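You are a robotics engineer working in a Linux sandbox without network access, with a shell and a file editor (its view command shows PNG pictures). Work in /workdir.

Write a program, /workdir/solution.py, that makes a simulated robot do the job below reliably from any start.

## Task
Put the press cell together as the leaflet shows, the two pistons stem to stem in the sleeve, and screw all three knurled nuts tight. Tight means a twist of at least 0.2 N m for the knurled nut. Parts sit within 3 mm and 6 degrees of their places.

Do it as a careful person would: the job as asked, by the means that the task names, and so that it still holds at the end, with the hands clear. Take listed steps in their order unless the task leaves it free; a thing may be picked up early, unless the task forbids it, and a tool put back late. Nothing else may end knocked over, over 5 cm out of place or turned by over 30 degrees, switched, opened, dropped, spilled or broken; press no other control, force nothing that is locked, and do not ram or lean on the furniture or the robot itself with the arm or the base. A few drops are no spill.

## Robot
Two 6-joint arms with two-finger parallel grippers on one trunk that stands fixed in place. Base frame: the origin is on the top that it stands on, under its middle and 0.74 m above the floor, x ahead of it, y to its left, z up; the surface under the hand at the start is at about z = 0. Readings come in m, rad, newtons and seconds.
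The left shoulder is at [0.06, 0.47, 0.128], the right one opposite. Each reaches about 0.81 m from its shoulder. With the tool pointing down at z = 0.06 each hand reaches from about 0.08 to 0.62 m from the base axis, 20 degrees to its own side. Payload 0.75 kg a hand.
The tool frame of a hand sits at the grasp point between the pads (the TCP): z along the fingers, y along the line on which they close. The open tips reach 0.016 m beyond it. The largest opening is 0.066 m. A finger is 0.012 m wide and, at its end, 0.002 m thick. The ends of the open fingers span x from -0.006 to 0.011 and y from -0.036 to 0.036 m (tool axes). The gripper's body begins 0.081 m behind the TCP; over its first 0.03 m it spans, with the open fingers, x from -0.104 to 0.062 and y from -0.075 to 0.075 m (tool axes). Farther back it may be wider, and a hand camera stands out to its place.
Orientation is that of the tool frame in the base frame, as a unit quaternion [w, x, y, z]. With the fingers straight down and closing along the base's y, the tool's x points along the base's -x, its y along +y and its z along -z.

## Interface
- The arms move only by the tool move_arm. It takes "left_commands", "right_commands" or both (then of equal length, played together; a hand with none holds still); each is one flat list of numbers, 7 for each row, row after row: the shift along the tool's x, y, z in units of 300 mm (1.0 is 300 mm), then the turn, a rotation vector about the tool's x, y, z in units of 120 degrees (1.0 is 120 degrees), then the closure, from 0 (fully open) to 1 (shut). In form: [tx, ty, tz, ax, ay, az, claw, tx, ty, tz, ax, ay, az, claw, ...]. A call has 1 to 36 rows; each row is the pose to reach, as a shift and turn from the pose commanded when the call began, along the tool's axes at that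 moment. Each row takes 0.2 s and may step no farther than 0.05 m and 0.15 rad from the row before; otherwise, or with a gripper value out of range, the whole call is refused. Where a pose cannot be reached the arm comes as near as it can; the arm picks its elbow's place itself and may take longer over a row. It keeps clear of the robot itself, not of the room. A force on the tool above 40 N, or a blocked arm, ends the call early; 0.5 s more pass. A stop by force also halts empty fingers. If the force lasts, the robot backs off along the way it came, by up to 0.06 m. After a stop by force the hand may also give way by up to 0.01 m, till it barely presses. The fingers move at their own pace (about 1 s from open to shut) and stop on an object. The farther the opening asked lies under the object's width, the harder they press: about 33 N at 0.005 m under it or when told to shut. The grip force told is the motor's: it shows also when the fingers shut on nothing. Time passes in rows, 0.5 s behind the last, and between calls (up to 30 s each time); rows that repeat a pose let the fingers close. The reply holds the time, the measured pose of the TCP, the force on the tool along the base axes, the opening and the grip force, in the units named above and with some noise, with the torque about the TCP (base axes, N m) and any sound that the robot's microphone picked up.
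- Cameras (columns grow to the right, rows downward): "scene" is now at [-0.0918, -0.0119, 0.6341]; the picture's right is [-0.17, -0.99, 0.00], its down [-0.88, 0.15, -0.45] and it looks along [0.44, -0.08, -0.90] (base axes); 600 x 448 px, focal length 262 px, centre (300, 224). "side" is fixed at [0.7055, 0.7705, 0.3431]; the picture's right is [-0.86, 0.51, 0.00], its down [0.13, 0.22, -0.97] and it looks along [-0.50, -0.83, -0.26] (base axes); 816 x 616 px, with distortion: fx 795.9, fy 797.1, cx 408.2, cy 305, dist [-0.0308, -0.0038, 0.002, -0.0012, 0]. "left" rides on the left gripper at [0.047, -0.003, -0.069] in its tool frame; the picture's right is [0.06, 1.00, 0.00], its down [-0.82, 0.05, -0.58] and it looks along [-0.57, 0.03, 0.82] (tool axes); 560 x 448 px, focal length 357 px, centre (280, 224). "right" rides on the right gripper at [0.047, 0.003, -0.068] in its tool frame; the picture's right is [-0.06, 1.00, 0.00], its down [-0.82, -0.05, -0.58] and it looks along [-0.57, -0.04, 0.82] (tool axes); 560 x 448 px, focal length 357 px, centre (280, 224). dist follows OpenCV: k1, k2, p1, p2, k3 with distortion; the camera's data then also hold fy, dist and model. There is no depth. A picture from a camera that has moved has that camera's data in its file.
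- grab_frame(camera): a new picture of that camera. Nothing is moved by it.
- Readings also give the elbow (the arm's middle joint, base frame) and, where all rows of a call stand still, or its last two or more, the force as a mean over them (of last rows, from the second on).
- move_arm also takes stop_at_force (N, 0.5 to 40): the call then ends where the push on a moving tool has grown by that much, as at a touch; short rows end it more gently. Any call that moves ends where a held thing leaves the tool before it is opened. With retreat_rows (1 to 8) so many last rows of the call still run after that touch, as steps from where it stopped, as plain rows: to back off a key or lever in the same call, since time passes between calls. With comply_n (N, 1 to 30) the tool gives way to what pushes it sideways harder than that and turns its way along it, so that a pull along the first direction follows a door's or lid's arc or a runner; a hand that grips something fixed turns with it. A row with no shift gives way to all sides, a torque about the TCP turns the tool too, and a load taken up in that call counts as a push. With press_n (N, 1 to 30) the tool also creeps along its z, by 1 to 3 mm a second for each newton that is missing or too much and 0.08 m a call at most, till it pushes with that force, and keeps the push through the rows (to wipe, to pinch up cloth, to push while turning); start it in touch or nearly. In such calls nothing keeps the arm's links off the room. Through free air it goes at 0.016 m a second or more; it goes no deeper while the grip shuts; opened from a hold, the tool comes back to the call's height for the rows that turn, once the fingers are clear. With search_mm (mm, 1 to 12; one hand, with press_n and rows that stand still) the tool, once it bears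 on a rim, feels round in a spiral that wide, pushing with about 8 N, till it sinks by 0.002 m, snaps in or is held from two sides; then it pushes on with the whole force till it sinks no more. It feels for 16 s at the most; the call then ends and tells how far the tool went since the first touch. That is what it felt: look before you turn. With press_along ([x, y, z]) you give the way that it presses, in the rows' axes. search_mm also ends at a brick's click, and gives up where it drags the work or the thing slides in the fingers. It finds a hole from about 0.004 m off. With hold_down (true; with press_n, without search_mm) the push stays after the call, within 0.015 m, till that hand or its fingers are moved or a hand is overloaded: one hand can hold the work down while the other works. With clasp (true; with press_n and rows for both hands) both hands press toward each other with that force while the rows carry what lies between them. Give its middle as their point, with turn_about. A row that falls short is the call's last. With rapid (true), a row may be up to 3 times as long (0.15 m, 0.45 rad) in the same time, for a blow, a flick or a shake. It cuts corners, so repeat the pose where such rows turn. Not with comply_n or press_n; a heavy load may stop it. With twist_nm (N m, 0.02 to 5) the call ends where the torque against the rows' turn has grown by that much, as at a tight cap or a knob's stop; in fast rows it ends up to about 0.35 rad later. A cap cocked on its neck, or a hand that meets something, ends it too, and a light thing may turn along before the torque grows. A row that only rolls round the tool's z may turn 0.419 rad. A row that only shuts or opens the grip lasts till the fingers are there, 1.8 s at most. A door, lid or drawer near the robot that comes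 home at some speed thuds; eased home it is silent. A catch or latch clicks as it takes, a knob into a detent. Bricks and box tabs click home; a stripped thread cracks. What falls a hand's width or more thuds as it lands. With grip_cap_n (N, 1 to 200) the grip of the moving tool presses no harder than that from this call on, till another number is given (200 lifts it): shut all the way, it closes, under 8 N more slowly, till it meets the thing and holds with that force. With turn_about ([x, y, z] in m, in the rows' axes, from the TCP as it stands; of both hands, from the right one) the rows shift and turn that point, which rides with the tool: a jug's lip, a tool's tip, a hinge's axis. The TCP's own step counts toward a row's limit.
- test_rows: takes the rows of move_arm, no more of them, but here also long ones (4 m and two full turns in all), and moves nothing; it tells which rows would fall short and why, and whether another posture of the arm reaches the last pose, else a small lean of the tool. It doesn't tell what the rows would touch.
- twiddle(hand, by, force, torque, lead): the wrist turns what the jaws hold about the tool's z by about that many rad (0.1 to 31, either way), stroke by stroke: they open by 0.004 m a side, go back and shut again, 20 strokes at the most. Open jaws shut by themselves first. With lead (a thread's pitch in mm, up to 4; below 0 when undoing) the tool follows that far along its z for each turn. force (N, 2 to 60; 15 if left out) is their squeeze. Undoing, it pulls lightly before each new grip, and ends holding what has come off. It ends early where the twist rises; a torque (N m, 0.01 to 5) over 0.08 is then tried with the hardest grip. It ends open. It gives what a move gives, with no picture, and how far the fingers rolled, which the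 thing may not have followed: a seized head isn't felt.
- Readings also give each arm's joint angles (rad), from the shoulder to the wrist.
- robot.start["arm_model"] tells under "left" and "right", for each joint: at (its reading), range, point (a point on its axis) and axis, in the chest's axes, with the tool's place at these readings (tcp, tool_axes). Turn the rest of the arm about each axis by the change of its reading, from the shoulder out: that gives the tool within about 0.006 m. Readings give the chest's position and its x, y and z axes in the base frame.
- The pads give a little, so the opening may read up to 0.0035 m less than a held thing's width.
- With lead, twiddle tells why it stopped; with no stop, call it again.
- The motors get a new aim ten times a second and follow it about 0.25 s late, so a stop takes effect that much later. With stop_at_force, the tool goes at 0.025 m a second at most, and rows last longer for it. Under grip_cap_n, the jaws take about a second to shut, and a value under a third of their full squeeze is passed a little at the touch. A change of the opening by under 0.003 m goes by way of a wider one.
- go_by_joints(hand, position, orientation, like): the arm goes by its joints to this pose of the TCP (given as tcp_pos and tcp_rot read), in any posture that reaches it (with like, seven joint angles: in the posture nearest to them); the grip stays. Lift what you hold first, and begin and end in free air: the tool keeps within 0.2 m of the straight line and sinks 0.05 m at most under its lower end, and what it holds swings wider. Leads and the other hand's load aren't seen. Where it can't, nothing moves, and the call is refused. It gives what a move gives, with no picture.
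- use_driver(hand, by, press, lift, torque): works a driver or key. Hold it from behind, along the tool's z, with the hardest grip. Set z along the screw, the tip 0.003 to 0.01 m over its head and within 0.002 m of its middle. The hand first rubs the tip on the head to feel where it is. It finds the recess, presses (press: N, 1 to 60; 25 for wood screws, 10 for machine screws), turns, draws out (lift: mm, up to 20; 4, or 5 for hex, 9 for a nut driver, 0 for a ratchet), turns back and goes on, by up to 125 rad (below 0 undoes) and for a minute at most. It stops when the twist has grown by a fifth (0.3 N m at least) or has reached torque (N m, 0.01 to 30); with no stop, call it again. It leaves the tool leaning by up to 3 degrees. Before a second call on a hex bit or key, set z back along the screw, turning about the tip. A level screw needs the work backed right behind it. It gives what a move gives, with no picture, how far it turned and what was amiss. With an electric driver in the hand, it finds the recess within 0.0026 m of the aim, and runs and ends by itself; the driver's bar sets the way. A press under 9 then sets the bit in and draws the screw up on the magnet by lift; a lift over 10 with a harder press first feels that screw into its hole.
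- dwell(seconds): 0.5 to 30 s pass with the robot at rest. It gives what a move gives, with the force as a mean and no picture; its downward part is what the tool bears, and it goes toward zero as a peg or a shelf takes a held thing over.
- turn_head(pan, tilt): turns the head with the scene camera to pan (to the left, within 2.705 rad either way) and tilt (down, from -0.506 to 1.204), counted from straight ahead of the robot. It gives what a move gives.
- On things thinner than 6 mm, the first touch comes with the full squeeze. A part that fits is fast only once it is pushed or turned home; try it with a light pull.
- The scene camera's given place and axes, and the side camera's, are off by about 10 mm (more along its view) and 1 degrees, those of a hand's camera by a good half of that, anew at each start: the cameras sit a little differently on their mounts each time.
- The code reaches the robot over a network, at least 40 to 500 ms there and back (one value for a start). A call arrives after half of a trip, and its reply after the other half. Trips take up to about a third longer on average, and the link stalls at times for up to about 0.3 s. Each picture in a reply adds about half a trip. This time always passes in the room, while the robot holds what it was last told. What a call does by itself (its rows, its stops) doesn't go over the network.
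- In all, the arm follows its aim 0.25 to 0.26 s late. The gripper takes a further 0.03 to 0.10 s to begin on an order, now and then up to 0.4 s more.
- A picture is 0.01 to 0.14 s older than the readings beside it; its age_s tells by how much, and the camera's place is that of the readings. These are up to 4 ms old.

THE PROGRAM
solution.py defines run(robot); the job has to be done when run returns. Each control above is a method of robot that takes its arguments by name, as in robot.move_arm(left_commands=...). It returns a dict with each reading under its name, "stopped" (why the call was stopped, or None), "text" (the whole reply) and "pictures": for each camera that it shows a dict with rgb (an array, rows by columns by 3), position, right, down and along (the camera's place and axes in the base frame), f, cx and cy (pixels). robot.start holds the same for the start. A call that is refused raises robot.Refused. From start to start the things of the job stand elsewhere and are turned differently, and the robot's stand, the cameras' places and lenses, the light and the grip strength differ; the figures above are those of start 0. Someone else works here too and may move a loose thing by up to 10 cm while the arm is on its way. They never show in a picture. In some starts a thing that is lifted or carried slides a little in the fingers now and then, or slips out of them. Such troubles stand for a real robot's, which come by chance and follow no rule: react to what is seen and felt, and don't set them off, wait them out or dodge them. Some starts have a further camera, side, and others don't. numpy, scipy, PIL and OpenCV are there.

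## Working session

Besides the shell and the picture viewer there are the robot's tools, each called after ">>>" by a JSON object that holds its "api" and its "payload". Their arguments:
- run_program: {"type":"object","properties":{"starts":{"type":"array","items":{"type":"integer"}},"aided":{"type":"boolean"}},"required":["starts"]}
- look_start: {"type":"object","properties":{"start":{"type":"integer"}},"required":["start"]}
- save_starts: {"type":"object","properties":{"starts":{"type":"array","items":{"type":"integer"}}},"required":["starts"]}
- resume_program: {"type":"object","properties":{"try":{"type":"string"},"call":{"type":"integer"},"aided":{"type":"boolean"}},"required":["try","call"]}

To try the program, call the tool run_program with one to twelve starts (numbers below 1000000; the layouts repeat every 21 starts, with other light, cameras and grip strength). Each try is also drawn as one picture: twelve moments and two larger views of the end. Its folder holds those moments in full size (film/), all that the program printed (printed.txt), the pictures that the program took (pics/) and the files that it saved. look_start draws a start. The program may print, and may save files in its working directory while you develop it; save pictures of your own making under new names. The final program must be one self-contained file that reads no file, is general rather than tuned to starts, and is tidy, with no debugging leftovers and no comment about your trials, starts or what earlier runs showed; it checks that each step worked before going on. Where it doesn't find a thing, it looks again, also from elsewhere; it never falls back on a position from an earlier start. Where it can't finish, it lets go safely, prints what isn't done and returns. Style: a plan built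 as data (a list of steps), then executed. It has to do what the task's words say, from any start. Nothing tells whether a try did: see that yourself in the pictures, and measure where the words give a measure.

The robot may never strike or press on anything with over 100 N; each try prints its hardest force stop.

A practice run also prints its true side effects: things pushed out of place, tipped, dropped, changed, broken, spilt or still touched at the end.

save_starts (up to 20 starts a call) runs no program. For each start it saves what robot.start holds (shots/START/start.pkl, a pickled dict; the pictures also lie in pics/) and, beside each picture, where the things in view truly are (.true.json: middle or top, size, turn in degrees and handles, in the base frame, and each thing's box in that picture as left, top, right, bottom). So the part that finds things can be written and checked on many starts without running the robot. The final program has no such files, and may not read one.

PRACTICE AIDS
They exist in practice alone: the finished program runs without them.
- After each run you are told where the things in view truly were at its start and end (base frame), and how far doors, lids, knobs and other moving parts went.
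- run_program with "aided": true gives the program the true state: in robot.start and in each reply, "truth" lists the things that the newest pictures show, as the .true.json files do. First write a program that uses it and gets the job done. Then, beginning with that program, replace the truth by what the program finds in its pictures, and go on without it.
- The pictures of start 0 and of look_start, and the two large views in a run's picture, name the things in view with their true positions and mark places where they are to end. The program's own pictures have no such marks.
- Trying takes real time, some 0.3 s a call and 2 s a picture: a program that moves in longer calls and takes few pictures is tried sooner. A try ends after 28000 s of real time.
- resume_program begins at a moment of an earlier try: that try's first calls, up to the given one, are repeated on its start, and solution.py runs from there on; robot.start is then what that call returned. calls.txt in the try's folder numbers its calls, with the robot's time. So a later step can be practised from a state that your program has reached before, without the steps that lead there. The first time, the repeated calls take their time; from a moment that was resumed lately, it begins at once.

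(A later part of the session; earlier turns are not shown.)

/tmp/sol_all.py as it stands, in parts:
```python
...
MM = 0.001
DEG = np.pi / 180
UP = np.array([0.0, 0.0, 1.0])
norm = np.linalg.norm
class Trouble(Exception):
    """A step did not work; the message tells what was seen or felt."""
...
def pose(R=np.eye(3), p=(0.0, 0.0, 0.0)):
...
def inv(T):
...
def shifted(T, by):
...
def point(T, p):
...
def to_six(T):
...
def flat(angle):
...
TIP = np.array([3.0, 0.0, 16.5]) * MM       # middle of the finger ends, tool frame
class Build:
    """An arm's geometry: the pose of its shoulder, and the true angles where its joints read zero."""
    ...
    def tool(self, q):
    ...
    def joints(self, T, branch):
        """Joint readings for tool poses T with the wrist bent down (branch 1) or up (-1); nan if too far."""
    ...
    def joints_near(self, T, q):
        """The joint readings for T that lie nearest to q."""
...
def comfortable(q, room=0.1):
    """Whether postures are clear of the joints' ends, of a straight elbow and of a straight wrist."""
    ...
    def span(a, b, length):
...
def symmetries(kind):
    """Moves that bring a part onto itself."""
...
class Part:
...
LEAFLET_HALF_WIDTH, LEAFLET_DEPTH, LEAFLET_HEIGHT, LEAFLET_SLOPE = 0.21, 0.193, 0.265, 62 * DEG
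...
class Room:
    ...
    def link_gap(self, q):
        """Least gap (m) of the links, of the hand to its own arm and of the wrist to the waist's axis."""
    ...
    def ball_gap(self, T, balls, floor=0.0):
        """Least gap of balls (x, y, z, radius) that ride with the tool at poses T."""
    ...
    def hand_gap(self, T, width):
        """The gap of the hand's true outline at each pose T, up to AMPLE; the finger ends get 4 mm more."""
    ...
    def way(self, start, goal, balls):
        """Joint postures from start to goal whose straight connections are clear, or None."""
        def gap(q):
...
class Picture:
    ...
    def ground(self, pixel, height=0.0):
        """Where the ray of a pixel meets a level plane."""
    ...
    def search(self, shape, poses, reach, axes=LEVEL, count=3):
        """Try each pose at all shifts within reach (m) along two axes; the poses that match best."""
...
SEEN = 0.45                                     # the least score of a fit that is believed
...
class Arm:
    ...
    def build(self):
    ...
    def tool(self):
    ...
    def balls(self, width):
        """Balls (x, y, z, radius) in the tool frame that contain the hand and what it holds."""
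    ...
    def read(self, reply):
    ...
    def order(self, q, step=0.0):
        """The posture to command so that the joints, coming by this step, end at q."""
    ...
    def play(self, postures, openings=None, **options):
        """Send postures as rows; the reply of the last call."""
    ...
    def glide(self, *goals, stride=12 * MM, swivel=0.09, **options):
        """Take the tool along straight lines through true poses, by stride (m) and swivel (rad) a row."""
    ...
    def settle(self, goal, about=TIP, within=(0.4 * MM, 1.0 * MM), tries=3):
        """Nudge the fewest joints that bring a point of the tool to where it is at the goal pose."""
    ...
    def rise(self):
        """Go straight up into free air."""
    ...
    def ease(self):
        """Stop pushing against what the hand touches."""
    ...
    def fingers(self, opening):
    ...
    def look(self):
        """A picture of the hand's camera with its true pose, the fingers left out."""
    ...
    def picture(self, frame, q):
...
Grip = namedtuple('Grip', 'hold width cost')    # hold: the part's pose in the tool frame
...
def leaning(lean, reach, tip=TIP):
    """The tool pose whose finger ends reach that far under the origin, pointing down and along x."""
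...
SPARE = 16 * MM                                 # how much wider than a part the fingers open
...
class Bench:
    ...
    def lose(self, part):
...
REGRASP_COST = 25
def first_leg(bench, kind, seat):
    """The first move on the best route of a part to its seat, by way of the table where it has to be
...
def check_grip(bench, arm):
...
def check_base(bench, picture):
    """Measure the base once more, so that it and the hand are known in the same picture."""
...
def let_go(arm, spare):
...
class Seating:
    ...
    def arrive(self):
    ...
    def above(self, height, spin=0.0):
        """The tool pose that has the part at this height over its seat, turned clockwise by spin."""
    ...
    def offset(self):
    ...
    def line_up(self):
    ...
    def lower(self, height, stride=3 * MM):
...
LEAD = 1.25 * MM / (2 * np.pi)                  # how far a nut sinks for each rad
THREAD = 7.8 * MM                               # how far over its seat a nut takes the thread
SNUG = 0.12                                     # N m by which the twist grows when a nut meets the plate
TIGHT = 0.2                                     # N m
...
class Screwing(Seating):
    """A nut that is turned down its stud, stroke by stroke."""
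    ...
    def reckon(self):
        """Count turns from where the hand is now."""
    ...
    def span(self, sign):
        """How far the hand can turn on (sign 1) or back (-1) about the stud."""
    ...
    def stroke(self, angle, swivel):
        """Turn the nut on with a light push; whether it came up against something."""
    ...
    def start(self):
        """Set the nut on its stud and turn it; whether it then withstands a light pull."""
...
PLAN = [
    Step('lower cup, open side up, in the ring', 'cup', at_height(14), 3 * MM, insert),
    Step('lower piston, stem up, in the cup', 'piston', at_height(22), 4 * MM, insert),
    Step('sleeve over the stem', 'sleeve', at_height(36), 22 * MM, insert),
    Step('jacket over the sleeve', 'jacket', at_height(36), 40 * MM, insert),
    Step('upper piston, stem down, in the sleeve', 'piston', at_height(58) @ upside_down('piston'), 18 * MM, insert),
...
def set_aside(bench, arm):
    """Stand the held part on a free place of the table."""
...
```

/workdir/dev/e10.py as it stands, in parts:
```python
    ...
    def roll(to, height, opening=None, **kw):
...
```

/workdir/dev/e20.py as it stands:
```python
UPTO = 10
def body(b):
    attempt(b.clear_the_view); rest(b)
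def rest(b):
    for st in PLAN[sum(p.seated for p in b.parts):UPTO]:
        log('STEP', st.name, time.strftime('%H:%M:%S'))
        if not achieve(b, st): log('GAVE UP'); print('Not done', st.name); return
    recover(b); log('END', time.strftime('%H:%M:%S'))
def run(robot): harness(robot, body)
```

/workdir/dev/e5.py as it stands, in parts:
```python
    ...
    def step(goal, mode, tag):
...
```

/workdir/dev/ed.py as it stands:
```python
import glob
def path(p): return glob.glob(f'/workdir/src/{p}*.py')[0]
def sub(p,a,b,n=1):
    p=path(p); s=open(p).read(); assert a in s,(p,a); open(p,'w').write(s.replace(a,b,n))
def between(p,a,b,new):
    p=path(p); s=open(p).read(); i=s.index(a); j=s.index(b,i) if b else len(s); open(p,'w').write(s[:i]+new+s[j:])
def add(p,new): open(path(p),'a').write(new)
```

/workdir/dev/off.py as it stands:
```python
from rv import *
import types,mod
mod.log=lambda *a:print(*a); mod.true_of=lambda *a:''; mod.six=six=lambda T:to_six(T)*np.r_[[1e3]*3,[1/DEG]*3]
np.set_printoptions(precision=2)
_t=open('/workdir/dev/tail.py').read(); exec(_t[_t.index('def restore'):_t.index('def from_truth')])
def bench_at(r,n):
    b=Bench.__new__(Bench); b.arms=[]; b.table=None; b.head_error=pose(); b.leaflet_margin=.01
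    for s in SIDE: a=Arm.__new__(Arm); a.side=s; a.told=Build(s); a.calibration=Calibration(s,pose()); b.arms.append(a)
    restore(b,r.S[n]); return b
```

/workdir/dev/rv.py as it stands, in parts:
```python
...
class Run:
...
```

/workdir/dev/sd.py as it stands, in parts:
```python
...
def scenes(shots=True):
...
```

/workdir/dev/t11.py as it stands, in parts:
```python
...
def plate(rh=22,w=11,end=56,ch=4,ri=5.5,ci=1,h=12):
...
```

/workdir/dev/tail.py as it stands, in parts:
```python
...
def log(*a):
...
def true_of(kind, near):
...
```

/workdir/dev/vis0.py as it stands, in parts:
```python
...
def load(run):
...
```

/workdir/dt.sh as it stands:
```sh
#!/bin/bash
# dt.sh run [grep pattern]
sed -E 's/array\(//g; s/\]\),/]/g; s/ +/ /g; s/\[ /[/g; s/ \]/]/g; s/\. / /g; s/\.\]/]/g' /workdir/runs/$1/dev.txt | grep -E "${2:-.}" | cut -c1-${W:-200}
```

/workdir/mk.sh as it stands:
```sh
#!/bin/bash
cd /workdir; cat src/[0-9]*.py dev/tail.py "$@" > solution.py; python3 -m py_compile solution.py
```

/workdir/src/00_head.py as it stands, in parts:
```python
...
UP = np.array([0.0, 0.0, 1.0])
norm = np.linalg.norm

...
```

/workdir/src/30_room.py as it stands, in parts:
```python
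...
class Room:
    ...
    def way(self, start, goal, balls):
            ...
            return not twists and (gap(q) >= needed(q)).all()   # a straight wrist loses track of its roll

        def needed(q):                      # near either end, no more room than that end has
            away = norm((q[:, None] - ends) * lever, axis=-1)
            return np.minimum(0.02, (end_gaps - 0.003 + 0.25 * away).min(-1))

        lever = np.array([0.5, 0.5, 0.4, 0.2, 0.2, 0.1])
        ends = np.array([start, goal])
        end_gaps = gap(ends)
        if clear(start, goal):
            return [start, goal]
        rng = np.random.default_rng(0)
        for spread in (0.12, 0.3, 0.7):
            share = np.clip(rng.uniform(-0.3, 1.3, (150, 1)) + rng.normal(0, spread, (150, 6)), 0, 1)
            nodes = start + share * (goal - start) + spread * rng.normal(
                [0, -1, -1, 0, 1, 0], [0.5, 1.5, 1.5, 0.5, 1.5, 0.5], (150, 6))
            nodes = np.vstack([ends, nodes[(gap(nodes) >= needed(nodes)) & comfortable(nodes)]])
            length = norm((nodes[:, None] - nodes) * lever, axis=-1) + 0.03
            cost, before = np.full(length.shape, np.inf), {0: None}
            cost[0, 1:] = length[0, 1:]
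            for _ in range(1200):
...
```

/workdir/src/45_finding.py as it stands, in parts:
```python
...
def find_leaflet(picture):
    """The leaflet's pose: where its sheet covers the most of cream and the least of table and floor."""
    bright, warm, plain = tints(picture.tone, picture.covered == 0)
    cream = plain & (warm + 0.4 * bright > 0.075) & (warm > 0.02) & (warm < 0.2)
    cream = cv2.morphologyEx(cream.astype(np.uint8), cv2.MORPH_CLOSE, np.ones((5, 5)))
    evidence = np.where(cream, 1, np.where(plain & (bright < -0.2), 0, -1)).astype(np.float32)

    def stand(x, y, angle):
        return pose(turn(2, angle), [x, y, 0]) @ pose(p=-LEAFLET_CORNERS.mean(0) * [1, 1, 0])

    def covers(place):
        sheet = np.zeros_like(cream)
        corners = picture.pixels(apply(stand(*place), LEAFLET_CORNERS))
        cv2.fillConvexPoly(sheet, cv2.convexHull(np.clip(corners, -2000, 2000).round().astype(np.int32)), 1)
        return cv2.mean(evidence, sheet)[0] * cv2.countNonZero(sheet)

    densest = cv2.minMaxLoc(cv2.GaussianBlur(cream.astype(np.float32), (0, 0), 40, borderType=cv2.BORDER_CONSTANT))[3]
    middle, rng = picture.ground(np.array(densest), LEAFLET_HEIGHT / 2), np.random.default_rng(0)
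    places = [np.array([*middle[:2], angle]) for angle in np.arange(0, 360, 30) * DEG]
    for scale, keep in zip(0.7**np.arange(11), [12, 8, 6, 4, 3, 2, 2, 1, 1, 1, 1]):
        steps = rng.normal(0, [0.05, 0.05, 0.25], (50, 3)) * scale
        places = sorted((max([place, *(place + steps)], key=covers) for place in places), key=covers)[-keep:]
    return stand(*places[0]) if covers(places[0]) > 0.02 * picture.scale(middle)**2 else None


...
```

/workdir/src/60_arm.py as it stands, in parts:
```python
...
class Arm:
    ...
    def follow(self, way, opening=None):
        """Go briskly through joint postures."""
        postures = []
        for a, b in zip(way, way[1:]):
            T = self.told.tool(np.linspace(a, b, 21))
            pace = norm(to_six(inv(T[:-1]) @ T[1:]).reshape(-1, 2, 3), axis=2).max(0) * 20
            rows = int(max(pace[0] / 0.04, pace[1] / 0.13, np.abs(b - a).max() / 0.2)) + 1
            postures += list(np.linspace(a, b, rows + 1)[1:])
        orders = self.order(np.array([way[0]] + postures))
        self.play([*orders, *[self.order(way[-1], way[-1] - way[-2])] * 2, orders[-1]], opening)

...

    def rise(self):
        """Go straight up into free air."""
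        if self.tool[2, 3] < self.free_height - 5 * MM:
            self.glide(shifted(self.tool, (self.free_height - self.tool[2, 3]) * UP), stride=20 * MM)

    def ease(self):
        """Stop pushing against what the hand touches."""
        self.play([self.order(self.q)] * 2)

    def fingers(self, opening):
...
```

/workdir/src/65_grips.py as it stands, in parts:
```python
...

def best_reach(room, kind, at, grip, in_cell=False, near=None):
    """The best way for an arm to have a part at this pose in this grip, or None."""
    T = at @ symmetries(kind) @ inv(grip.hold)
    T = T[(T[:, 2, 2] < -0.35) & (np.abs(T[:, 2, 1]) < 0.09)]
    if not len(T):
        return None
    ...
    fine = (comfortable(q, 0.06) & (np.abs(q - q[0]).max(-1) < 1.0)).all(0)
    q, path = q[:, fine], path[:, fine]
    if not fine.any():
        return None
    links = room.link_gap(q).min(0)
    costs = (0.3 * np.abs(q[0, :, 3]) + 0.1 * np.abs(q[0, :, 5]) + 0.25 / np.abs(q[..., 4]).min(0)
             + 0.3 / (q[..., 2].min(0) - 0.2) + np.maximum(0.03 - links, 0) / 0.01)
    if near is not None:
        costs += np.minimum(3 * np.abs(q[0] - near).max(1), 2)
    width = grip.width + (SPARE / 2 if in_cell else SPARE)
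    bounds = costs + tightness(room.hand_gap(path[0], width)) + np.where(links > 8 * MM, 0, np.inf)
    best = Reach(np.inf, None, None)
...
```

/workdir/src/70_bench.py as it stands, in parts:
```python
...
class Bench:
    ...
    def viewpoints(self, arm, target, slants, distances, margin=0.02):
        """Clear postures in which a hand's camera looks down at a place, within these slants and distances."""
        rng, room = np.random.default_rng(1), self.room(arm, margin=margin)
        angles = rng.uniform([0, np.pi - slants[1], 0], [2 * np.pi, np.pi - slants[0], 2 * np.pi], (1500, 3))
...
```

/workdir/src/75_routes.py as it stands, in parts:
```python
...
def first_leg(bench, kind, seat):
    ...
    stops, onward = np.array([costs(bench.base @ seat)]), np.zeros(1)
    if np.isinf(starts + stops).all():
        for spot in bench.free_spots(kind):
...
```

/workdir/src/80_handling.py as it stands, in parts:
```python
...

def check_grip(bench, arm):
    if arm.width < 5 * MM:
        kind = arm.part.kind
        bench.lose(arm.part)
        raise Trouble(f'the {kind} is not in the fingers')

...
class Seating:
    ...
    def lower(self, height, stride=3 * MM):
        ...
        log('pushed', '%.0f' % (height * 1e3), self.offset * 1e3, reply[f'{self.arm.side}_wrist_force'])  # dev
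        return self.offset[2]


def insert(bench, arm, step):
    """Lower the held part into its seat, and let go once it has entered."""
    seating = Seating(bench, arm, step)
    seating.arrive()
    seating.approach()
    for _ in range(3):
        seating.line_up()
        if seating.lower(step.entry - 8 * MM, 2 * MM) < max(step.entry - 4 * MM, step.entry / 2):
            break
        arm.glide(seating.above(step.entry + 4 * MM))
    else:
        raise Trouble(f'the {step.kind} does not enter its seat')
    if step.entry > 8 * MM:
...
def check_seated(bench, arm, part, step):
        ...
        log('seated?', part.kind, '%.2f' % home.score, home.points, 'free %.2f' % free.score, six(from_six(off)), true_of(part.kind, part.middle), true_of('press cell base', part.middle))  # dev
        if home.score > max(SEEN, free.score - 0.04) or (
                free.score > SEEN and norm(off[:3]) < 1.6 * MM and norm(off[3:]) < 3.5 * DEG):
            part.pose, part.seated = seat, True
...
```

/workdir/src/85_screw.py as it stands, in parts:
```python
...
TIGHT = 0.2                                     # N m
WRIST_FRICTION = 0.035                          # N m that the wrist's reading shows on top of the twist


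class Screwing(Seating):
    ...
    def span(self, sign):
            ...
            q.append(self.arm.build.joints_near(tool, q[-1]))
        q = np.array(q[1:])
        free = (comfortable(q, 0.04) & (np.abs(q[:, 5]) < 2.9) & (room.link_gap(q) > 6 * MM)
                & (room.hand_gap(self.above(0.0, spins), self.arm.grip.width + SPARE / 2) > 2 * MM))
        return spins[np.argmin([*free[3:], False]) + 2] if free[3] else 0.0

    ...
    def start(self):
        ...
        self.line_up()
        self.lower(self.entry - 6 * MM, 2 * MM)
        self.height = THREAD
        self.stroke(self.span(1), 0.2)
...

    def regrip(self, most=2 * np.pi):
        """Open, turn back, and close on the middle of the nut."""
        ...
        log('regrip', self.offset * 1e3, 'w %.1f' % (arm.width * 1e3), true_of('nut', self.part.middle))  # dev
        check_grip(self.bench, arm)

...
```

```bash
cd /workdir/dev; python3 - <<'E'
from ed import *
sub('65','def best_reach(','''def turnable(room, T, q, grip):
    """Whether a hand may pass through these poses and postures while it turns a nut."""
    free = comfortable(q, 0.04) & (np.abs(q[:, 5]) < 2.9)
    if free.any():
        free[free] = (room.link_gap(q[free]) > 6 * MM) & (room.hand_gap(T[free], grip.width + SPARE / 2) > 2 * MM)
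    return free


def sweeps(room, T, q, grip):
    """For each of a ring of tool poses round a stud, the longest stroke (rad) that passes through it."""
    breaks = ~turnable(room, T, q, grip) | ~(np.abs(q - np.roll(q, 1, 0)).max(1) < 0.5)
    arc = np.cumsum(breaks) % max(1, breaks.sum())
    return np.bincount(arc)[arc] * 2 * np.pi / len(T)


def best_reach(''')
E
cat > t48.py <<'E'
from off import *
from lay import things,layout
from sd import scenes
C=pickle.load(open('/tmp/c36.pkl','rb'))
b=bench_at(Run('026_start4'),100)
for a in b.arms: a.calibration.build=Build(a.side); a.part=None
for name,f,(B,LF,parts) in scenes():
    if name in('r12','r19') or int(name[1:])>20: continue
    b.base,b.leaflet=B,(C[name][0] if name in('r11','s13','s15','s17') else LF); b.parts=[Part(s.kind,B@s.seat) for s in PLAN]; out=[]
    for nut in b.parts[7:]:
        o=[]
        for a in b.arms:
            room=b.room(a,without=nut,alone=True); sp=[]
            for lean in (0,10,20,-10,-15,-25):
                g=Grip(inv(pose(p=18*MM*UP)@leaning(lean*DEG,12*MM,TIP*UP)),.025,0); T=nut.pose@symmetries('nut')@inv(g.hold)
                sp.append(max(sweeps(room,T,a.build.joints(T,br),g).max() for br in (1,-1)))
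            o.append(a.side[0]+('*' if sp[0]>5 else '-' if max(sp)<.5 else ','.join('%.1f'%s for s in sp)))
        out.append(' '.join(o) if '*' not in ''.join(o) else ''.join(x[:2] for x in o if '*' in x))
    print(name,' | '.join(out))
E
timeout 500 python3 t48.py
```

```text
r0 r* | r* | r*
r1 r* | r* | r*
r2 l*r* | r* | l*r*
r3 l*r* | l*r* | r*
r4 r* | r* | r*
r5 r* | l4.7,4.9,3.0,2.3,1.9,1.7 r3.7,5.9,5.9,3.6,3.7,3.4 | r*
r6 r* | r* | r*
r7 l*r* | l*r* | r*
r8 l* | l* | l*
r9 l*r* | r* | r*
r10 r* | r* | r*
r11 l* | l* | l*
s12 l* | l* | l*
s13 l*r* | l*r* | l*r*
s14 l*r* | l* | l*
s15 l* | l*r* | l*r*
s16 r* | r* | l*r*
s17 r* | r* | r*
s18 r* | r* | l4.5,5.2,2.1,4.6,2.4,1.9 r3.6,5.9,3.8,3.7,2.9,2.9
s19 l*r* | l* | l*
s20 l* | l* | l*
```

```bash
cd /workdir; W=170 ./dt.sh 026_start12 | tail -14 | head -10; cd dev; cat > t49.py <<'E'
from off import *
import time
r=Run('026_start8'); b=bench_at(r,350); a=b.arms[0]; print(a.q, r.S[349]['arms'][0]['q'])
def tr(arm,goals,opening=None,margin=2*MM):
    room=b.room(arm,margin=margin); balls=arm.balls(arm.width); print('goal',goals, 'gaps',room.link_gap(np.array([arm.q,goals]))*1e3,room.ball_gap(arm.build.tool(np.array([arm.q,goals])),balls,.03)*1e3); t=time.time(); print(room.way(arm.q,goals,balls),time.time()-t); raise SystemExit
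b.travel=tr
r1=Run('026_start1')
for n in range(28,34):
    l=r1.L[n]; print(n,l['call'],l['kw'] if l['call']!='go_by_joints' else '',l.get('time_s'),l.get('left_joint angles'),r1.S[n]['arms'][0]['aim'])
set_aside(b,a)
E
timeout 100 python3 t49.py
```

```text
[980 1717s] stroke 1.2 h 2.5 [0.9 -0.2 6.9] w 24.0
[984 1721s] base 0.69 378 [-0.6 -0.4 0.3 -0 0 0.1] [371.1 55.3 0.3] ([370., 50., 62] 0, -84.0)
[986 1727s] regrip [-0.1 -0.2 5.5] w 24.2 ([353., 10., 125] 0, -32.0)
[987 1729s] stroke 1.2 h 2.2 [0.9 -0.1 5.4] w 24.2
[991 1734s] base 0.70 355 [0.2 -0.2 -0.2 -0 -0.1 -0.1] [371.3 55.1 0.2] ([370., 50., 62] 0, -84.0)
[994 1740s] regrip [-0.1 -0.5 3.3] w 23.8 ([352., 10., 125] 0, -101.0)
[995 1744s] stroke 1.2 h 2.0 [0.6 -0.6 2.9] w 23.9
[999 1748s] base 0.67 405 [0.3 -0.6 0.1 -0.1 0 -0.1] [371.6 54.5 0.3] ([370., 50., 62] 0, -84.0)
[1002 1754s] regrip [0.6 -0.4 14.5] w 0.0 ([352., 10., 125] 0, -170.0)
[1002 1754s] TROUBLE the nut is not in the fingers ['carry_out', 'screw', 'regrip', 'check_grip']
[ 0.7   0.67  1.   -0.56  2.12  2.38] [ 0.7   0.67  1.06 -0.54  2.07  2.4 ]
28 move_arm {'left_commands': 15} 71.4 [1.518, 0.829, 0.0, 0.421, 0.211, 1.347, 2.133] [1.52 0.8  0.44 0.21 1.33 2.14]
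29 grab_frame {'camera': 'left'} None None [1.52 0.8  0.44 0.21 1.33 2.14]
30 move_arm {'left_commands': 36} 80.4 [2.232, 0.07, 0.0, 0.412, 1.244, -0.559, 0.885] [ 2.23  0.06  0.42  1.23 -0.55  0.9 ]
31 move_arm {'left_commands': 36} 82.1 [2.278, 0.087, 0.0, 0.464, 0.946, -0.019, 1.192] None
32 go_by_joints  83.2 [2.278, 0.091, 0.0, 0.461, 0.944, -0.019, 1.197] [ 2.28  0.07  0.46  0.95 -0.02  1.19]
33 move_arm {'left_commands': 34} 90.6 [0.194, -0.597, 0.0, 1.698, 0.0, 1.696, -0.009] [ 0.2  -0.6   1.69  0.    1.7   0.  ]
goal [ 1.25  0.52  1.6  -0.65  1.6   2.39] gaps [ 6.38 34.27] [ 9.85 10.  ]
None 0.12312793731689453
```

```bash
cd /workdir; W=170 ./dt.sh 026_start12 | sed -n '/^\[994/,/^\[1002/p' | head; cd dev; cat > t50.py <<'E'
from off import *
r=Run('026_start12')
for n in range(994,1003):
    l=r.L[n]; a=r.S[n]['arms'][1]; B=Build('right',a['root'],a['zeros']); print(n,l['call'],l['kw'],l['by'][-3:],a['q'],a['aim'],B.tool(a['q'])[:3,3]*1e3)
E
timeout 100 python3 t50.py; cd ..; W=150 ./dt.sh 026_start4 | sed -n '/STEP nut 2/,/STEP nut 3/p' | grep -vE 'sight|hold|  at '
```

```text
[994 1740s] regrip [-0.1 -0.5 3.3] w 23.8 ([352., 10., 125] 0, -101.0)
[995 1744s] stroke 1.2 h 2.0 [0.6 -0.6 2.9] w 23.9
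[999 1748s] base 0.67 405 [0.3 -0.6 0.1 -0.1 0 -0.1] [371.6 54.5 0.3] ([370., 50., 62] 0, -84.0)
[1002 1754s] regrip [0.6 -0.4 14.5] w 0.0 ([352., 10., 125] 0, -170.0)
994 move_arm {'right_commands': 1} ['fingers', 'play', 'call'] [0.93 0.86 0.54 0.24 1.75 1.62] [0.93 0.82 0.55 0.24 1.74 1.62] [355.61  12.56 141.03]
995 move_arm {'right_commands': 7, 'rapid': True, 'twist_nm': 0.12} ['glide', 'play', 'call'] [1.   0.57 1.05 0.04 1.28 2.84] [1.   0.55 1.04 0.05 1.28 2.83] [353.27  11.59 140.62]
996 move_arm {'right_commands': 2} ['ease', 'play', 'call'] [1.   0.57 1.05 0.04 1.28 2.84] [1.   0.55 1.04 0.04 1.28 2.84] [353.27  11.59 140.62]
997 move_arm {'right_commands': 1} ['fingers', 'play', 'call'] [1.   0.57 1.05 0.05 1.29 2.83] [1.   0.55 1.04 0.04 1.28 2.84] [353.18  11.3  140.72]
998 move_arm {'right_commands': 7, 'rapid': True} ['glide', 'play', 'call'] [0.93 0.93 0.38 0.24 1.85 1.54] [0.93 0.88 0.43 0.24 1.82 1.54] [357.11  13.26 142.87]
999 grab_frame {'camera': 'right'} ['screw', 'regrip', 'look'] [0.93 0.93 0.38 0.24 1.85 1.54] [0.93 0.88 0.43 0.24 1.82 1.54] [357.11  13.26 142.87]
1000 move_arm {'right_commands': 4} ['settle', 'play', 'call'] [0.93 0.94 0.34 0.25 1.88 1.55] [0.93 0.9  0.39 0.25 1.85 1.54] [356.72  13.11 151.3 ]
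1001 move_arm {'right_commands': 4} ['settle', 'play', 'call'] [0.93 0.94 0.34 0.25 1.88 1.55] [0.93 0.91 0.37 0.25 1.86 1.54] [356.33  12.01 150.58]
1002 move_arm {'right_commands': 1} ['fingers', 'play', 'call'] [0.93 0.95 0.32 0.25 1.89 1.55] [0.93 0.91 0.37 0.25 1.86 1.54] [356.53  12.3  152.4 ]
[334 691s] STEP nut 2 screwed tight 03:31:02
[334 691s] leg nut [437.7 -457.9 8.8] right grip 0 0 cost 2.5 2.5 0.0 None
[339 704s] at grasp [-0.3 0.2 -0.7]
[343 707s] at [438.4 -457.9 54.1] tilt 0.2 ([436., -456., 55] 0, -22.0)
[345 711s] at [356.6 -128.4 148.3] tilt 0.5 ([353., -127., 149] 0, 26.0)
[345 711s] base 0.68 555 [-0.1 -0.2 0.1 0 -0 0.2] [330.7 -96 0.1] ([327., -95., 62] 0, -22.0)
[348 718s] at [357.2 -130.5 136.4] tilt 0.4 ([355., -129., 137] 1, -173.0)
[348 718s] base 0.61 644 [-0.1 -0.3 -0.3 -0 0.1 0.1] [330.6 -96.3 -0.2] ([327., -95., 62] 0, -22.0)
[349 722s] settled [-0.2 -0.2 11.6]
[350 724s] pushed 4 [-0.7 -0.3 6.5] [-8.6, -10.3, -7.9]
[351 731s] stroke 5.7 h 6.7 [-0.2 -0.6 5.3] w 24.0
[352 733s] pull 1.4 [-2.7 -2.1 6.7]
[356 740s] base 0.56 665 [0.5 -2 0.2 0.1 -0.1 -1.1] [331.1 -98.3 -0] ([328., -97., 62] 0, -24.0)
[356 740s] base moved 0.63 669 [-2.2 -0.2 0 0 0 -1.3]
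[359 747s] regrip [-0.2 0 6.4] w 23.9 ([354., -132., 129] 0, -138.0)
[360 751s] stroke 5.7 h 5.5 [-0.1 0.2 5.3] w 23.9
[364 758s] base 0.61 623 [0.3 0.2 -0.1 0 0 0] [331.4 -98.3 -0] ([328., -97., 62] 0, -24.0)
[366 762s] regrip [0.4 0.1 6.8] w 24.3 ([354., -132., 128] 0, -105.0)
[367 767s] stroke 5.7 h 4.4 [-0.1 -0.3 5.7] w 24.3
[371 773s] base 0.60 656 [0.2 -0.9 -0.2 0 -0 -0.2] [331.7 -99.2 -0.2] ([328., -98., 62] 0, -24.0)
[374 780s] regrip [-0.1 0.1 4.7] w 24.0 ([354., -133., 127] 0, -71.0)
[375 784s] stroke 5.7 h 3.3 [-0.5 0.1 3.6] w 23.9
[379 791s] base 0.60 632 [0.2 -0.5 -0 -0 0 -0.2] [331.9 -99.6 -0.2] ([328., -98., 62] 0, -24.0)
[380 794s] regrip [-0.3 0.1 4.7] w 24.0 ([354., -134., 126] 0, -39.0)
[381 799s] stroke 5.7 h 2.1 [-0.4 0 3.4] w 24.0
[385 806s] base 0.59 641 [-0.1 -0.2 -0.2 0 0 -0.2] [331.8 -99.8 -0.4] ([329., -98., 62] 0, -25.0)
[386 809s] regrip [0.1 0.1 4] w 23.9 ([354., -134., 125] 0, -6.0)
[387 814s] stroke 5.7 h 1.0 [0.8 0.5 3.1] w 23.9
[391 821s] base 0.59 649 [0.4 0 0.1 -0 0 0.5] [332.2 -99.8 -0.3] ([329., -98., 62] 0, -24.0)
[393 825s] regrip [-0.3 -0.4 0.3] w 24.3 ([355., -134., 124] 0, 28.0)
[394 834s] move_arm STOPPED stopped in row 33 (right hand): the torque grew by the amount asked; the commanded pose is now the measured one
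[394 834s] stroke 5.7 h 0.0 [-0.5 -0.2 -0.5] w 24.3
[399 839s] base 0.73 386 [0.3 -0.3 0.9 0.1 -0.1 0.2] [332.5 -100.1 0.7] ([329., -98., 62] 0, -24.0)
[400 841s] regrip [-0.7 0.3 -0.6] w 24.3 ([355., -134., 123] 0, 140.0)
[401 842s] twist 0.17
[402 842s] twist 0.17
[403 843s] twist 0.30
[406 847s] TIGHT 0.24
[408 850s] base 0.67 636 [-0 0.5 -0.6 -0.1 -0 -0.2] [332.5 -99.6 0.1] ([329., -98., 62] 0, -24.0)
[408 850s] seated? nut 0.72 54 free 0.76 [-0.6 -0.4 -0.6 0.2 1.1 0] ([355., -134., 123] 0, 137.0) ([329., -98., 62] 0, -24.0)
[408 850s] STEP nut 3 screwed tight 03:35:12
```

```bash
cd /workdir; cat > tw.py <<'E'
import sys,re,glob,json
for d in sorted(sum([glob.glob('/workdir/runs/'+a+'*') for a in sys.argv[1:]],[])):
    s='';on=False;by=None
    g=[json.loads(l) for l in open(d+'/log.jsonl') if '"regrip", "fingers"' in l]; g=[max(l['left_gripper_force'],l['right_gripper_force']) for l in g]; g=sorted(g)[-len(g)//4] if g else 0
    for l in open(d+'/dev.txt'):
        y=re.findall(r', (-?\d+)\.0\)',l)
        if 'torque grew' in l: on=True; s=''
        if ' base 0' in l and y: by=int(y[0])
        if not on: continue
        if 'stroke' in l: s+=' h'+re.search(r' h (\S+)',l)[1]
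        if 'regrip' in l and y: s+=' |%d/%d|'%((int(y[0])-by)%360,by)
        if 'friction' in l: s+=' f'+l.split()[-1][1:]
        if '] twist' in l: s+=' %d'%(100*float(l.split()[-1]))
        if 'seated' in l and len(y)>1: print(d.split('/')[-1],'F%.0f'%g,s,'|%d/%s|'%((int(y[0])-int(y[1]))%360,y[1])); on=False
E
python3 tw.py 026
```

```text
026_start1 F33  h0.0 |64/171| 31 21 |62/171|
026_start1 F33  h0.0 |174/172| 27 28 |172/172|
026_start1 F33  h0.0 |320/170| 28 31 |313/170|
026_start12 F28  h0.2 |80/-80| 0 8 11 23 10 14 |77/-80| 15 7 13 21 23 13 |76/-80| 8 2 13 16 20 9 |75/-80| 14 11 10 15 19 28 |74/-82|
026_start4 F33  h0.0 |297/-22| 33 27 |294/-22|
026_start4 F33  h0.0 |164/-24| 17 17 30 |161/-24|
026_start4 F33  h0.0 |240/-26| 31 23 |238/-26|
```

```bash
cd /workdir; cat > pu.py <<'E'
import sys,re,glob,json
for d in sorted(sum([glob.glob('/workdir/runs/'+a+'*') for a in sys.argv[1:]],[])):
    s=''
    for l in open(d+'/dev.txt'):
        if 'STEP' in l: s+=' |'+l.split('STEP ')[1].replace('lower ','').replace('upper ','').replace('top ','')[:2]
        m=re.search(r'(pushed|wiggled) (\S+) \[(.*?)\]',l)
        if m: v=[float(x) for x in m[3].split()]; s+=' %s%.1f(%.1f)'%('w'*(m[1][0]=='w'),v[2],(v[0]**2+v[1]**2)**.5)
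        m=re.search(r'pull (\S+)',l)
        if m: s+=' p'+m[1]
        if 'TROUBLE' in l: s+=' T'
    print(d.split('/')[-1][4:],s)
E
python3 pu.py 026
```

```text
start1  |cu T 0.1(0.5) |pi -0.2(1.2) |sl T 14.0(0.7) -0.5(0.7) |ja 30.4(0.4) -0.6(0.4) |pi 10.1(1.5) -0.6(0.3) |cu -0.8(1.5) |pl 13.9(0.7) 0.2(0.3) |nu 7.0(0.0) p1.3 |nu 6.4(0.6) p1.1 |nu 6.1(1.9) p1.1
start12  |cu 0.0(0.7) |pi -0.7(1.1) |sl 15.2(0.6) -0.5(1.0) |ja 29.7(0.8) -0.6(1.5) |pi 6.6(0.7) -0.8(1.4) |cu -0.5(0.9) |pl 20.0(0.6) 12.4(0.5) 0.4(0.5) |nu T 6.9(0.7) p0.3 |nu 6.5(2.1) p-0.2 T T T T
start4  |cu -0.1(0.8) |pi 0.1(1.2) |sl 12.9(0.8) -0.6(1.0) |ja 30.2(0.4) -0.6(0.7) |pi 8.3(0.3) -0.5(1.5) |cu -0.9(0.4) |pl 13.0(1.3) 0.4(0.2) |nu 6.1(0.9) p0.4 |nu 6.5(0.8) p1.4 |nu 6.7(0.4) p1.7
start8  |cu -0.2(0.8) |pi -0.1(1.4) |sl 14.4(0.4) -0.4(0.1) |ja 33.8(0.4) -0.8(0.7) |pi 10.1(1.2) -0.4(0.7) |cu -0.8(1.1) |pl T T 19.8(0.8) 20.7(1.6) 17.1(0.9) 0.1(0.4) |nu 11.0(2.5) T T T T
```

```bash
cd /workdir/dev; python3 - <<'E'
from ed import *
sub('65','(np.abs(q[:, 5]) < 2.9)','(np.abs(q[:, 5]) < 2.9) & (q[:, 2] > 0.5)')
sub('65','''    q, path = q[:, fine], path[:, fine]
    if not fine.any():
        return None
    links = room.link_gap(q).min(0)
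    costs = (0.3''','''    if not fine.any():
        return None
    costs = np.zeros(fine.sum())
    if kind == 'nut' and in_cell:               # long strokes of the wrist alone are best
        strokes = np.concatenate([sweeps(room, T, ring, grip) for ring in np.split(q[0], 2)])[fine]
        costs += np.where(strokes > 0.9, 100 / strokes, np.inf) + 100 * grip.cost
    q, path = q[:, fine], path[:, fine]
    links = room.link_gap(q).min(0)
    costs += (0.3''')
sub('65','''
             + 0.3 / (q[..., 2]''','''
              + 0.3 / (q[..., 2]''')
sub('30','''0.003 + 0.25 * away''','''0.003 + slope * away''')
sub('30','''        end_gaps = gap(ends)
''','''        end_gaps, slope = gap(ends), 0.25
''')
sub('30','''        rng = np.random.default_rng(0)
        for spread in (0.12, 0.3, 0.7):''','''        for spread, slope in ((0.12, 0.25), (0.3, 0.25), (0.2, 0.08), (0.7, 0.08), (0.3, 0.02)):''')
s=open(path('30')).read().replace('rng.','DICE.'); open(path('30'),'w').write(s)
sub('00','norm = np','DICE = np.random.default_rng(0)\nnorm = np')
sub('70','rng, room = np.random.default_rng(1), self.room','room = self.room'); sub('70','rng.','DICE.',9)
sub('45',"middle, rng = picture.ground(np.array(densest), LEAFLET_HEIGHT / 2), np.random.default_rng(0)","middle = picture.ground(np.array(densest), LEAFLET_HEIGHT / 2)"); sub('45','rng.','DICE.',9)
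sub('60','''        postures = []
        for a, b in zip(way, way[1:]):
''','''        stops, postures = [way[0]], []
        for a, b in zip(way, way[1:]):
            if a[4] * b[4] < 0:                 # step across a straight wrist in one row
                stops += [np.where(np.arange(6) == 4, 0.06 * np.sign(end[4]), a + (b - a) * a[4] / (a[4] - b[4]))
                          for end in (a, b)]
            stops.append(b)
        for a, b in zip(stops, stops[1:]):
''')
between('60','    def rise(','    def ease','''    def rise(self):
        """Go straight up towards free air, as far as the arm can."""
        for height in np.arange(self.free_height - self.tool[2, 3], 5 * MM, -5 * MM):
            goal = shifted(self.tool, height * UP)
            if comfortable(self.build.joints_near(goal, self.q), 0.0):
                self.glide(goal, stride=20 * MM)
                break

''')
sub('80','''    if arm.width < 5 * MM:
        kind = arm.part.kind
        bench.lose(arm.part)
        raise Trouble(f'the {kind} is not in the fingers')''','''    if arm.width < 5 * MM:
        raise Trouble(f'the {arm.part.kind} is not in the fingers')''')
sub('80','check_grip(bench, arm)','check_grip(arm)',9); sub('85','check_grip(self.bench, arm)','check_grip(arm)')
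sub('80','''        if home.score > max(SEEN, free.score - 0.04) or (
                free.score > SEEN and norm(off[:3]) < 1.6 * MM and norm(off[3:]) < 3.5 * DEG):''','''        close = off[2] < 1.5 * MM and norm(off[:3]) < 3 * MM and norm(off[3:]) < 3.5 * DEG
        if home.score > max(SEEN, free.score - 0.04) or (free.score > SEEN and close):''')
sub('80','''        return self.offset[2]
''','''        return self.offset[2]

    def wiggle(self, height):
        """Push down while going round in a small circle."""
        self.arm.glide(*[shifted(self.above(height), r * MM * flat(k * np.pi / 4))
                         for k, r in enumerate([0.6] * 8 + [1.2] * 8 + [0])])
        log('wiggled', '%.0f' % (height * 1e3), self.offset * 1e3)  # dev
        return self.offset[2]

    def enter(self, depth):
        """Line the part up and push it that deep into its counterpart; whether it goes in."""
        self.line_up()
        enough = max(self.entry - 0.55 * depth, self.entry / 2)
        return self.lower(self.entry - depth, 2 * MM) < enough or self.wiggle(self.entry - depth) < enough
''')
sub('80','''        seating.line_up()
        if seating.lower(step.entry - 8 * MM, 2 * MM) < max(step.entry - 4 * MM, step.entry / 2):
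''','''        if seating.enter(8 * MM):
''')
between('85','    def regrip(',None,'''    def turn_back(self, most):
        self.arm.ease()
        self.arm.fingers(self.arm.grip.width + 10 * MM)
        self.arm.hold = self.arm.grip.hold
        self.reckon()
        self.spin(max(-most, self.span(-1)), self.height, self.height, 0.35)

    def regrip(self, most):
        """Open, turn back, and close on the middle of the nut."""
        arm = self.arm
        self.turn_back(most)
        self.part.pose = shifted(self.bench.base @ self.seat, self.height * UP)
        check_base(self.bench, arm.look())
        arm.settle(self.above(self.height), point(arm.hold, self.nose), (0.6 * MM, 1.2 * MM), tries=2)
        arm.fingers(0.0)
        log('regrip', self.offset * 1e3, 'w %.1f' % (arm.width * 1e3), true_of('nut', self.part.middle))  # dev
        check_grip(arm)

    def run_down(self):
        """Turn the nut in long strokes until it comes up against the plate."""
        for _ in range(50):
            self.regrip(2 * np.pi)
            angle = self.span(1)
            if self.stroke(angle, 0.35 if self.height - LEAD * angle > 0.5 * MM else 0.14):
                return
        raise Trouble('the nut turns and turns without coming to a stop')

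    def twists(self, angle):
        """Turn on in small steps; the twist that the wrist reads after each."""
        for spin in np.arange(0.1, min(angle, max(0.1, self.span(1))) + 0.05, 0.1):
            q = self.arm.build.joints_near(self.above(self.height - 2 * MM, spin), self.arm.q)
            moment = self.arm.play([self.arm.order(q)])[f'{self.arm.side}_moment']
            yield -self.arm.tool[:3, 2] @ moment

    def tighten(self):
        """Pull the nut up, a little at a time since the fingers slip; the twist that was reached twice."""
        self.turn_back(0.8)
        friction, felt, base = np.median(list(self.twists(0.4))), [0.0, 0.0], self.bench.base
        log('friction %.3f' % friction)  # dev
        for _ in range(8):
            self.regrip(0.8)
            if abs(to_six(inv(base) @ self.bench.base)[5]) > 8 * DEG:       # the whole cell turns along
                break
            for twist in self.twists(0.6):
                felt.append(twist - friction)
                log('twist %.2f' % felt[-1])  # dev
                if sorted(felt)[-2] > 1.15 * TIGHT:
                    return sorted(felt)[-2]
            if max(felt) < SNUG / 2:
                self.run_down()
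        return sorted(felt)[-2]


def screw(bench, arm, step):
    """Start the held nut on its stud, run it down and pull it tight."""
    nut = Screwing(bench, arm, step)
    if not nut.part.threaded:
        nut.arrive()
        if not any(nut.start() for _ in range(4)):
            raise Trouble('the nut does not take the thread')
    nut.run_down()
    twist = nut.tighten()
    let_go(arm, SPARE / 2)
    arm.rise()
    log('TIGHT %.2f' % twist)  # dev
    if twist < TIGHT:
        print(f'Not done: {step.name}; the fingers bring up only {twist:.2f} N m')
''')
sub('85','''WRIST_FRICTION = 0.035                          # N m that the wrist's reading shows on top of the twist
''','')
between('85','        q = np.array(q[1:])','        return spins','''        free = turnable(room, self.above(0.0, spins), np.array(q[1:]), self.arm.grip)
''')
sub('85','''        self.lower(self.entry - 6 * MM, 2 * MM)
''','''        if self.lower(self.entry - 6 * MM, 2 * MM) > THREAD + 0.7 * MM:
            self.wiggle(self.entry - 6 * MM)
''')
E
cat > t51.py <<'E'
from off import *
import time
for s,n in ((8,327),(12,263),(1,460)):
    b=bench_at(Run('026_start%d'%s),n+1); t=time.time(); first_leg(b,'nut',PLAN[9 if s==1 else 7].seat); print(time.time()-t)
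E
timeout 200 python3 t51.py; timeout 100 python3 t49.py | tail -2;  cd ..; ./mk.sh dev/e20.py
```

```text
leg nut [ 113.52 -270.85    8.88] left grip 0 50 cost 4.6 172.5 0.0 None
1.3303041458129883
leg nut [  92.55 -202.72    8.85] left grip 0 30 cost 3.6 99.1 0.0 None
1.5015778541564941
leg nut [487.46 -58.96   8.51] right grip 0 10 cost 3.0 45.0 0.0 None
0.8480429649353027
goal [ 1.25  0.52  1.6  -0.65  1.6   2.39] gaps [ 6.38 34.27] [ 9.85 10.  ]
[array([ 0.7 ,  0.67,  1.  , -0.56,  2.12,  2.38]), array([ 1.  ,  0.35,  1.19, -0.51,  1.66,  2.39]), array([ 1.25,  0.52,  1.6 , -0.65,  1.6 ,  2.39])] 0.13750052452087402
```

```bash
cd /workdir/dev; python3 - <<'E'
from ed import *
sub('75','if np.isinf(starts + stops).all():','if (starts + stops).min() > stops.min() + REGRASP_COST:')
E
timeout 200 python3 t51.py;  cd ..; ./mk.sh dev/e20.py
```

```text
leg nut [ 113.52 -270.85    8.88] right grip 0 0 cost 2.5 2.5 47.0 (array([240.,   0.,   0.]), array([0., 0., 1.]))
5.42891526222229
leg nut [ 303.1  -273.32    8.85] right grip 0 0 cost 2.5 2.5 47.1 (array([220., -40.,   0.]), array([0., 0., 1.]))
5.881052732467651
leg nut [487.46 -58.96   8.51] right grip 0 10 cost 3.0 45.0 0.0 None
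4.466956853866577
```

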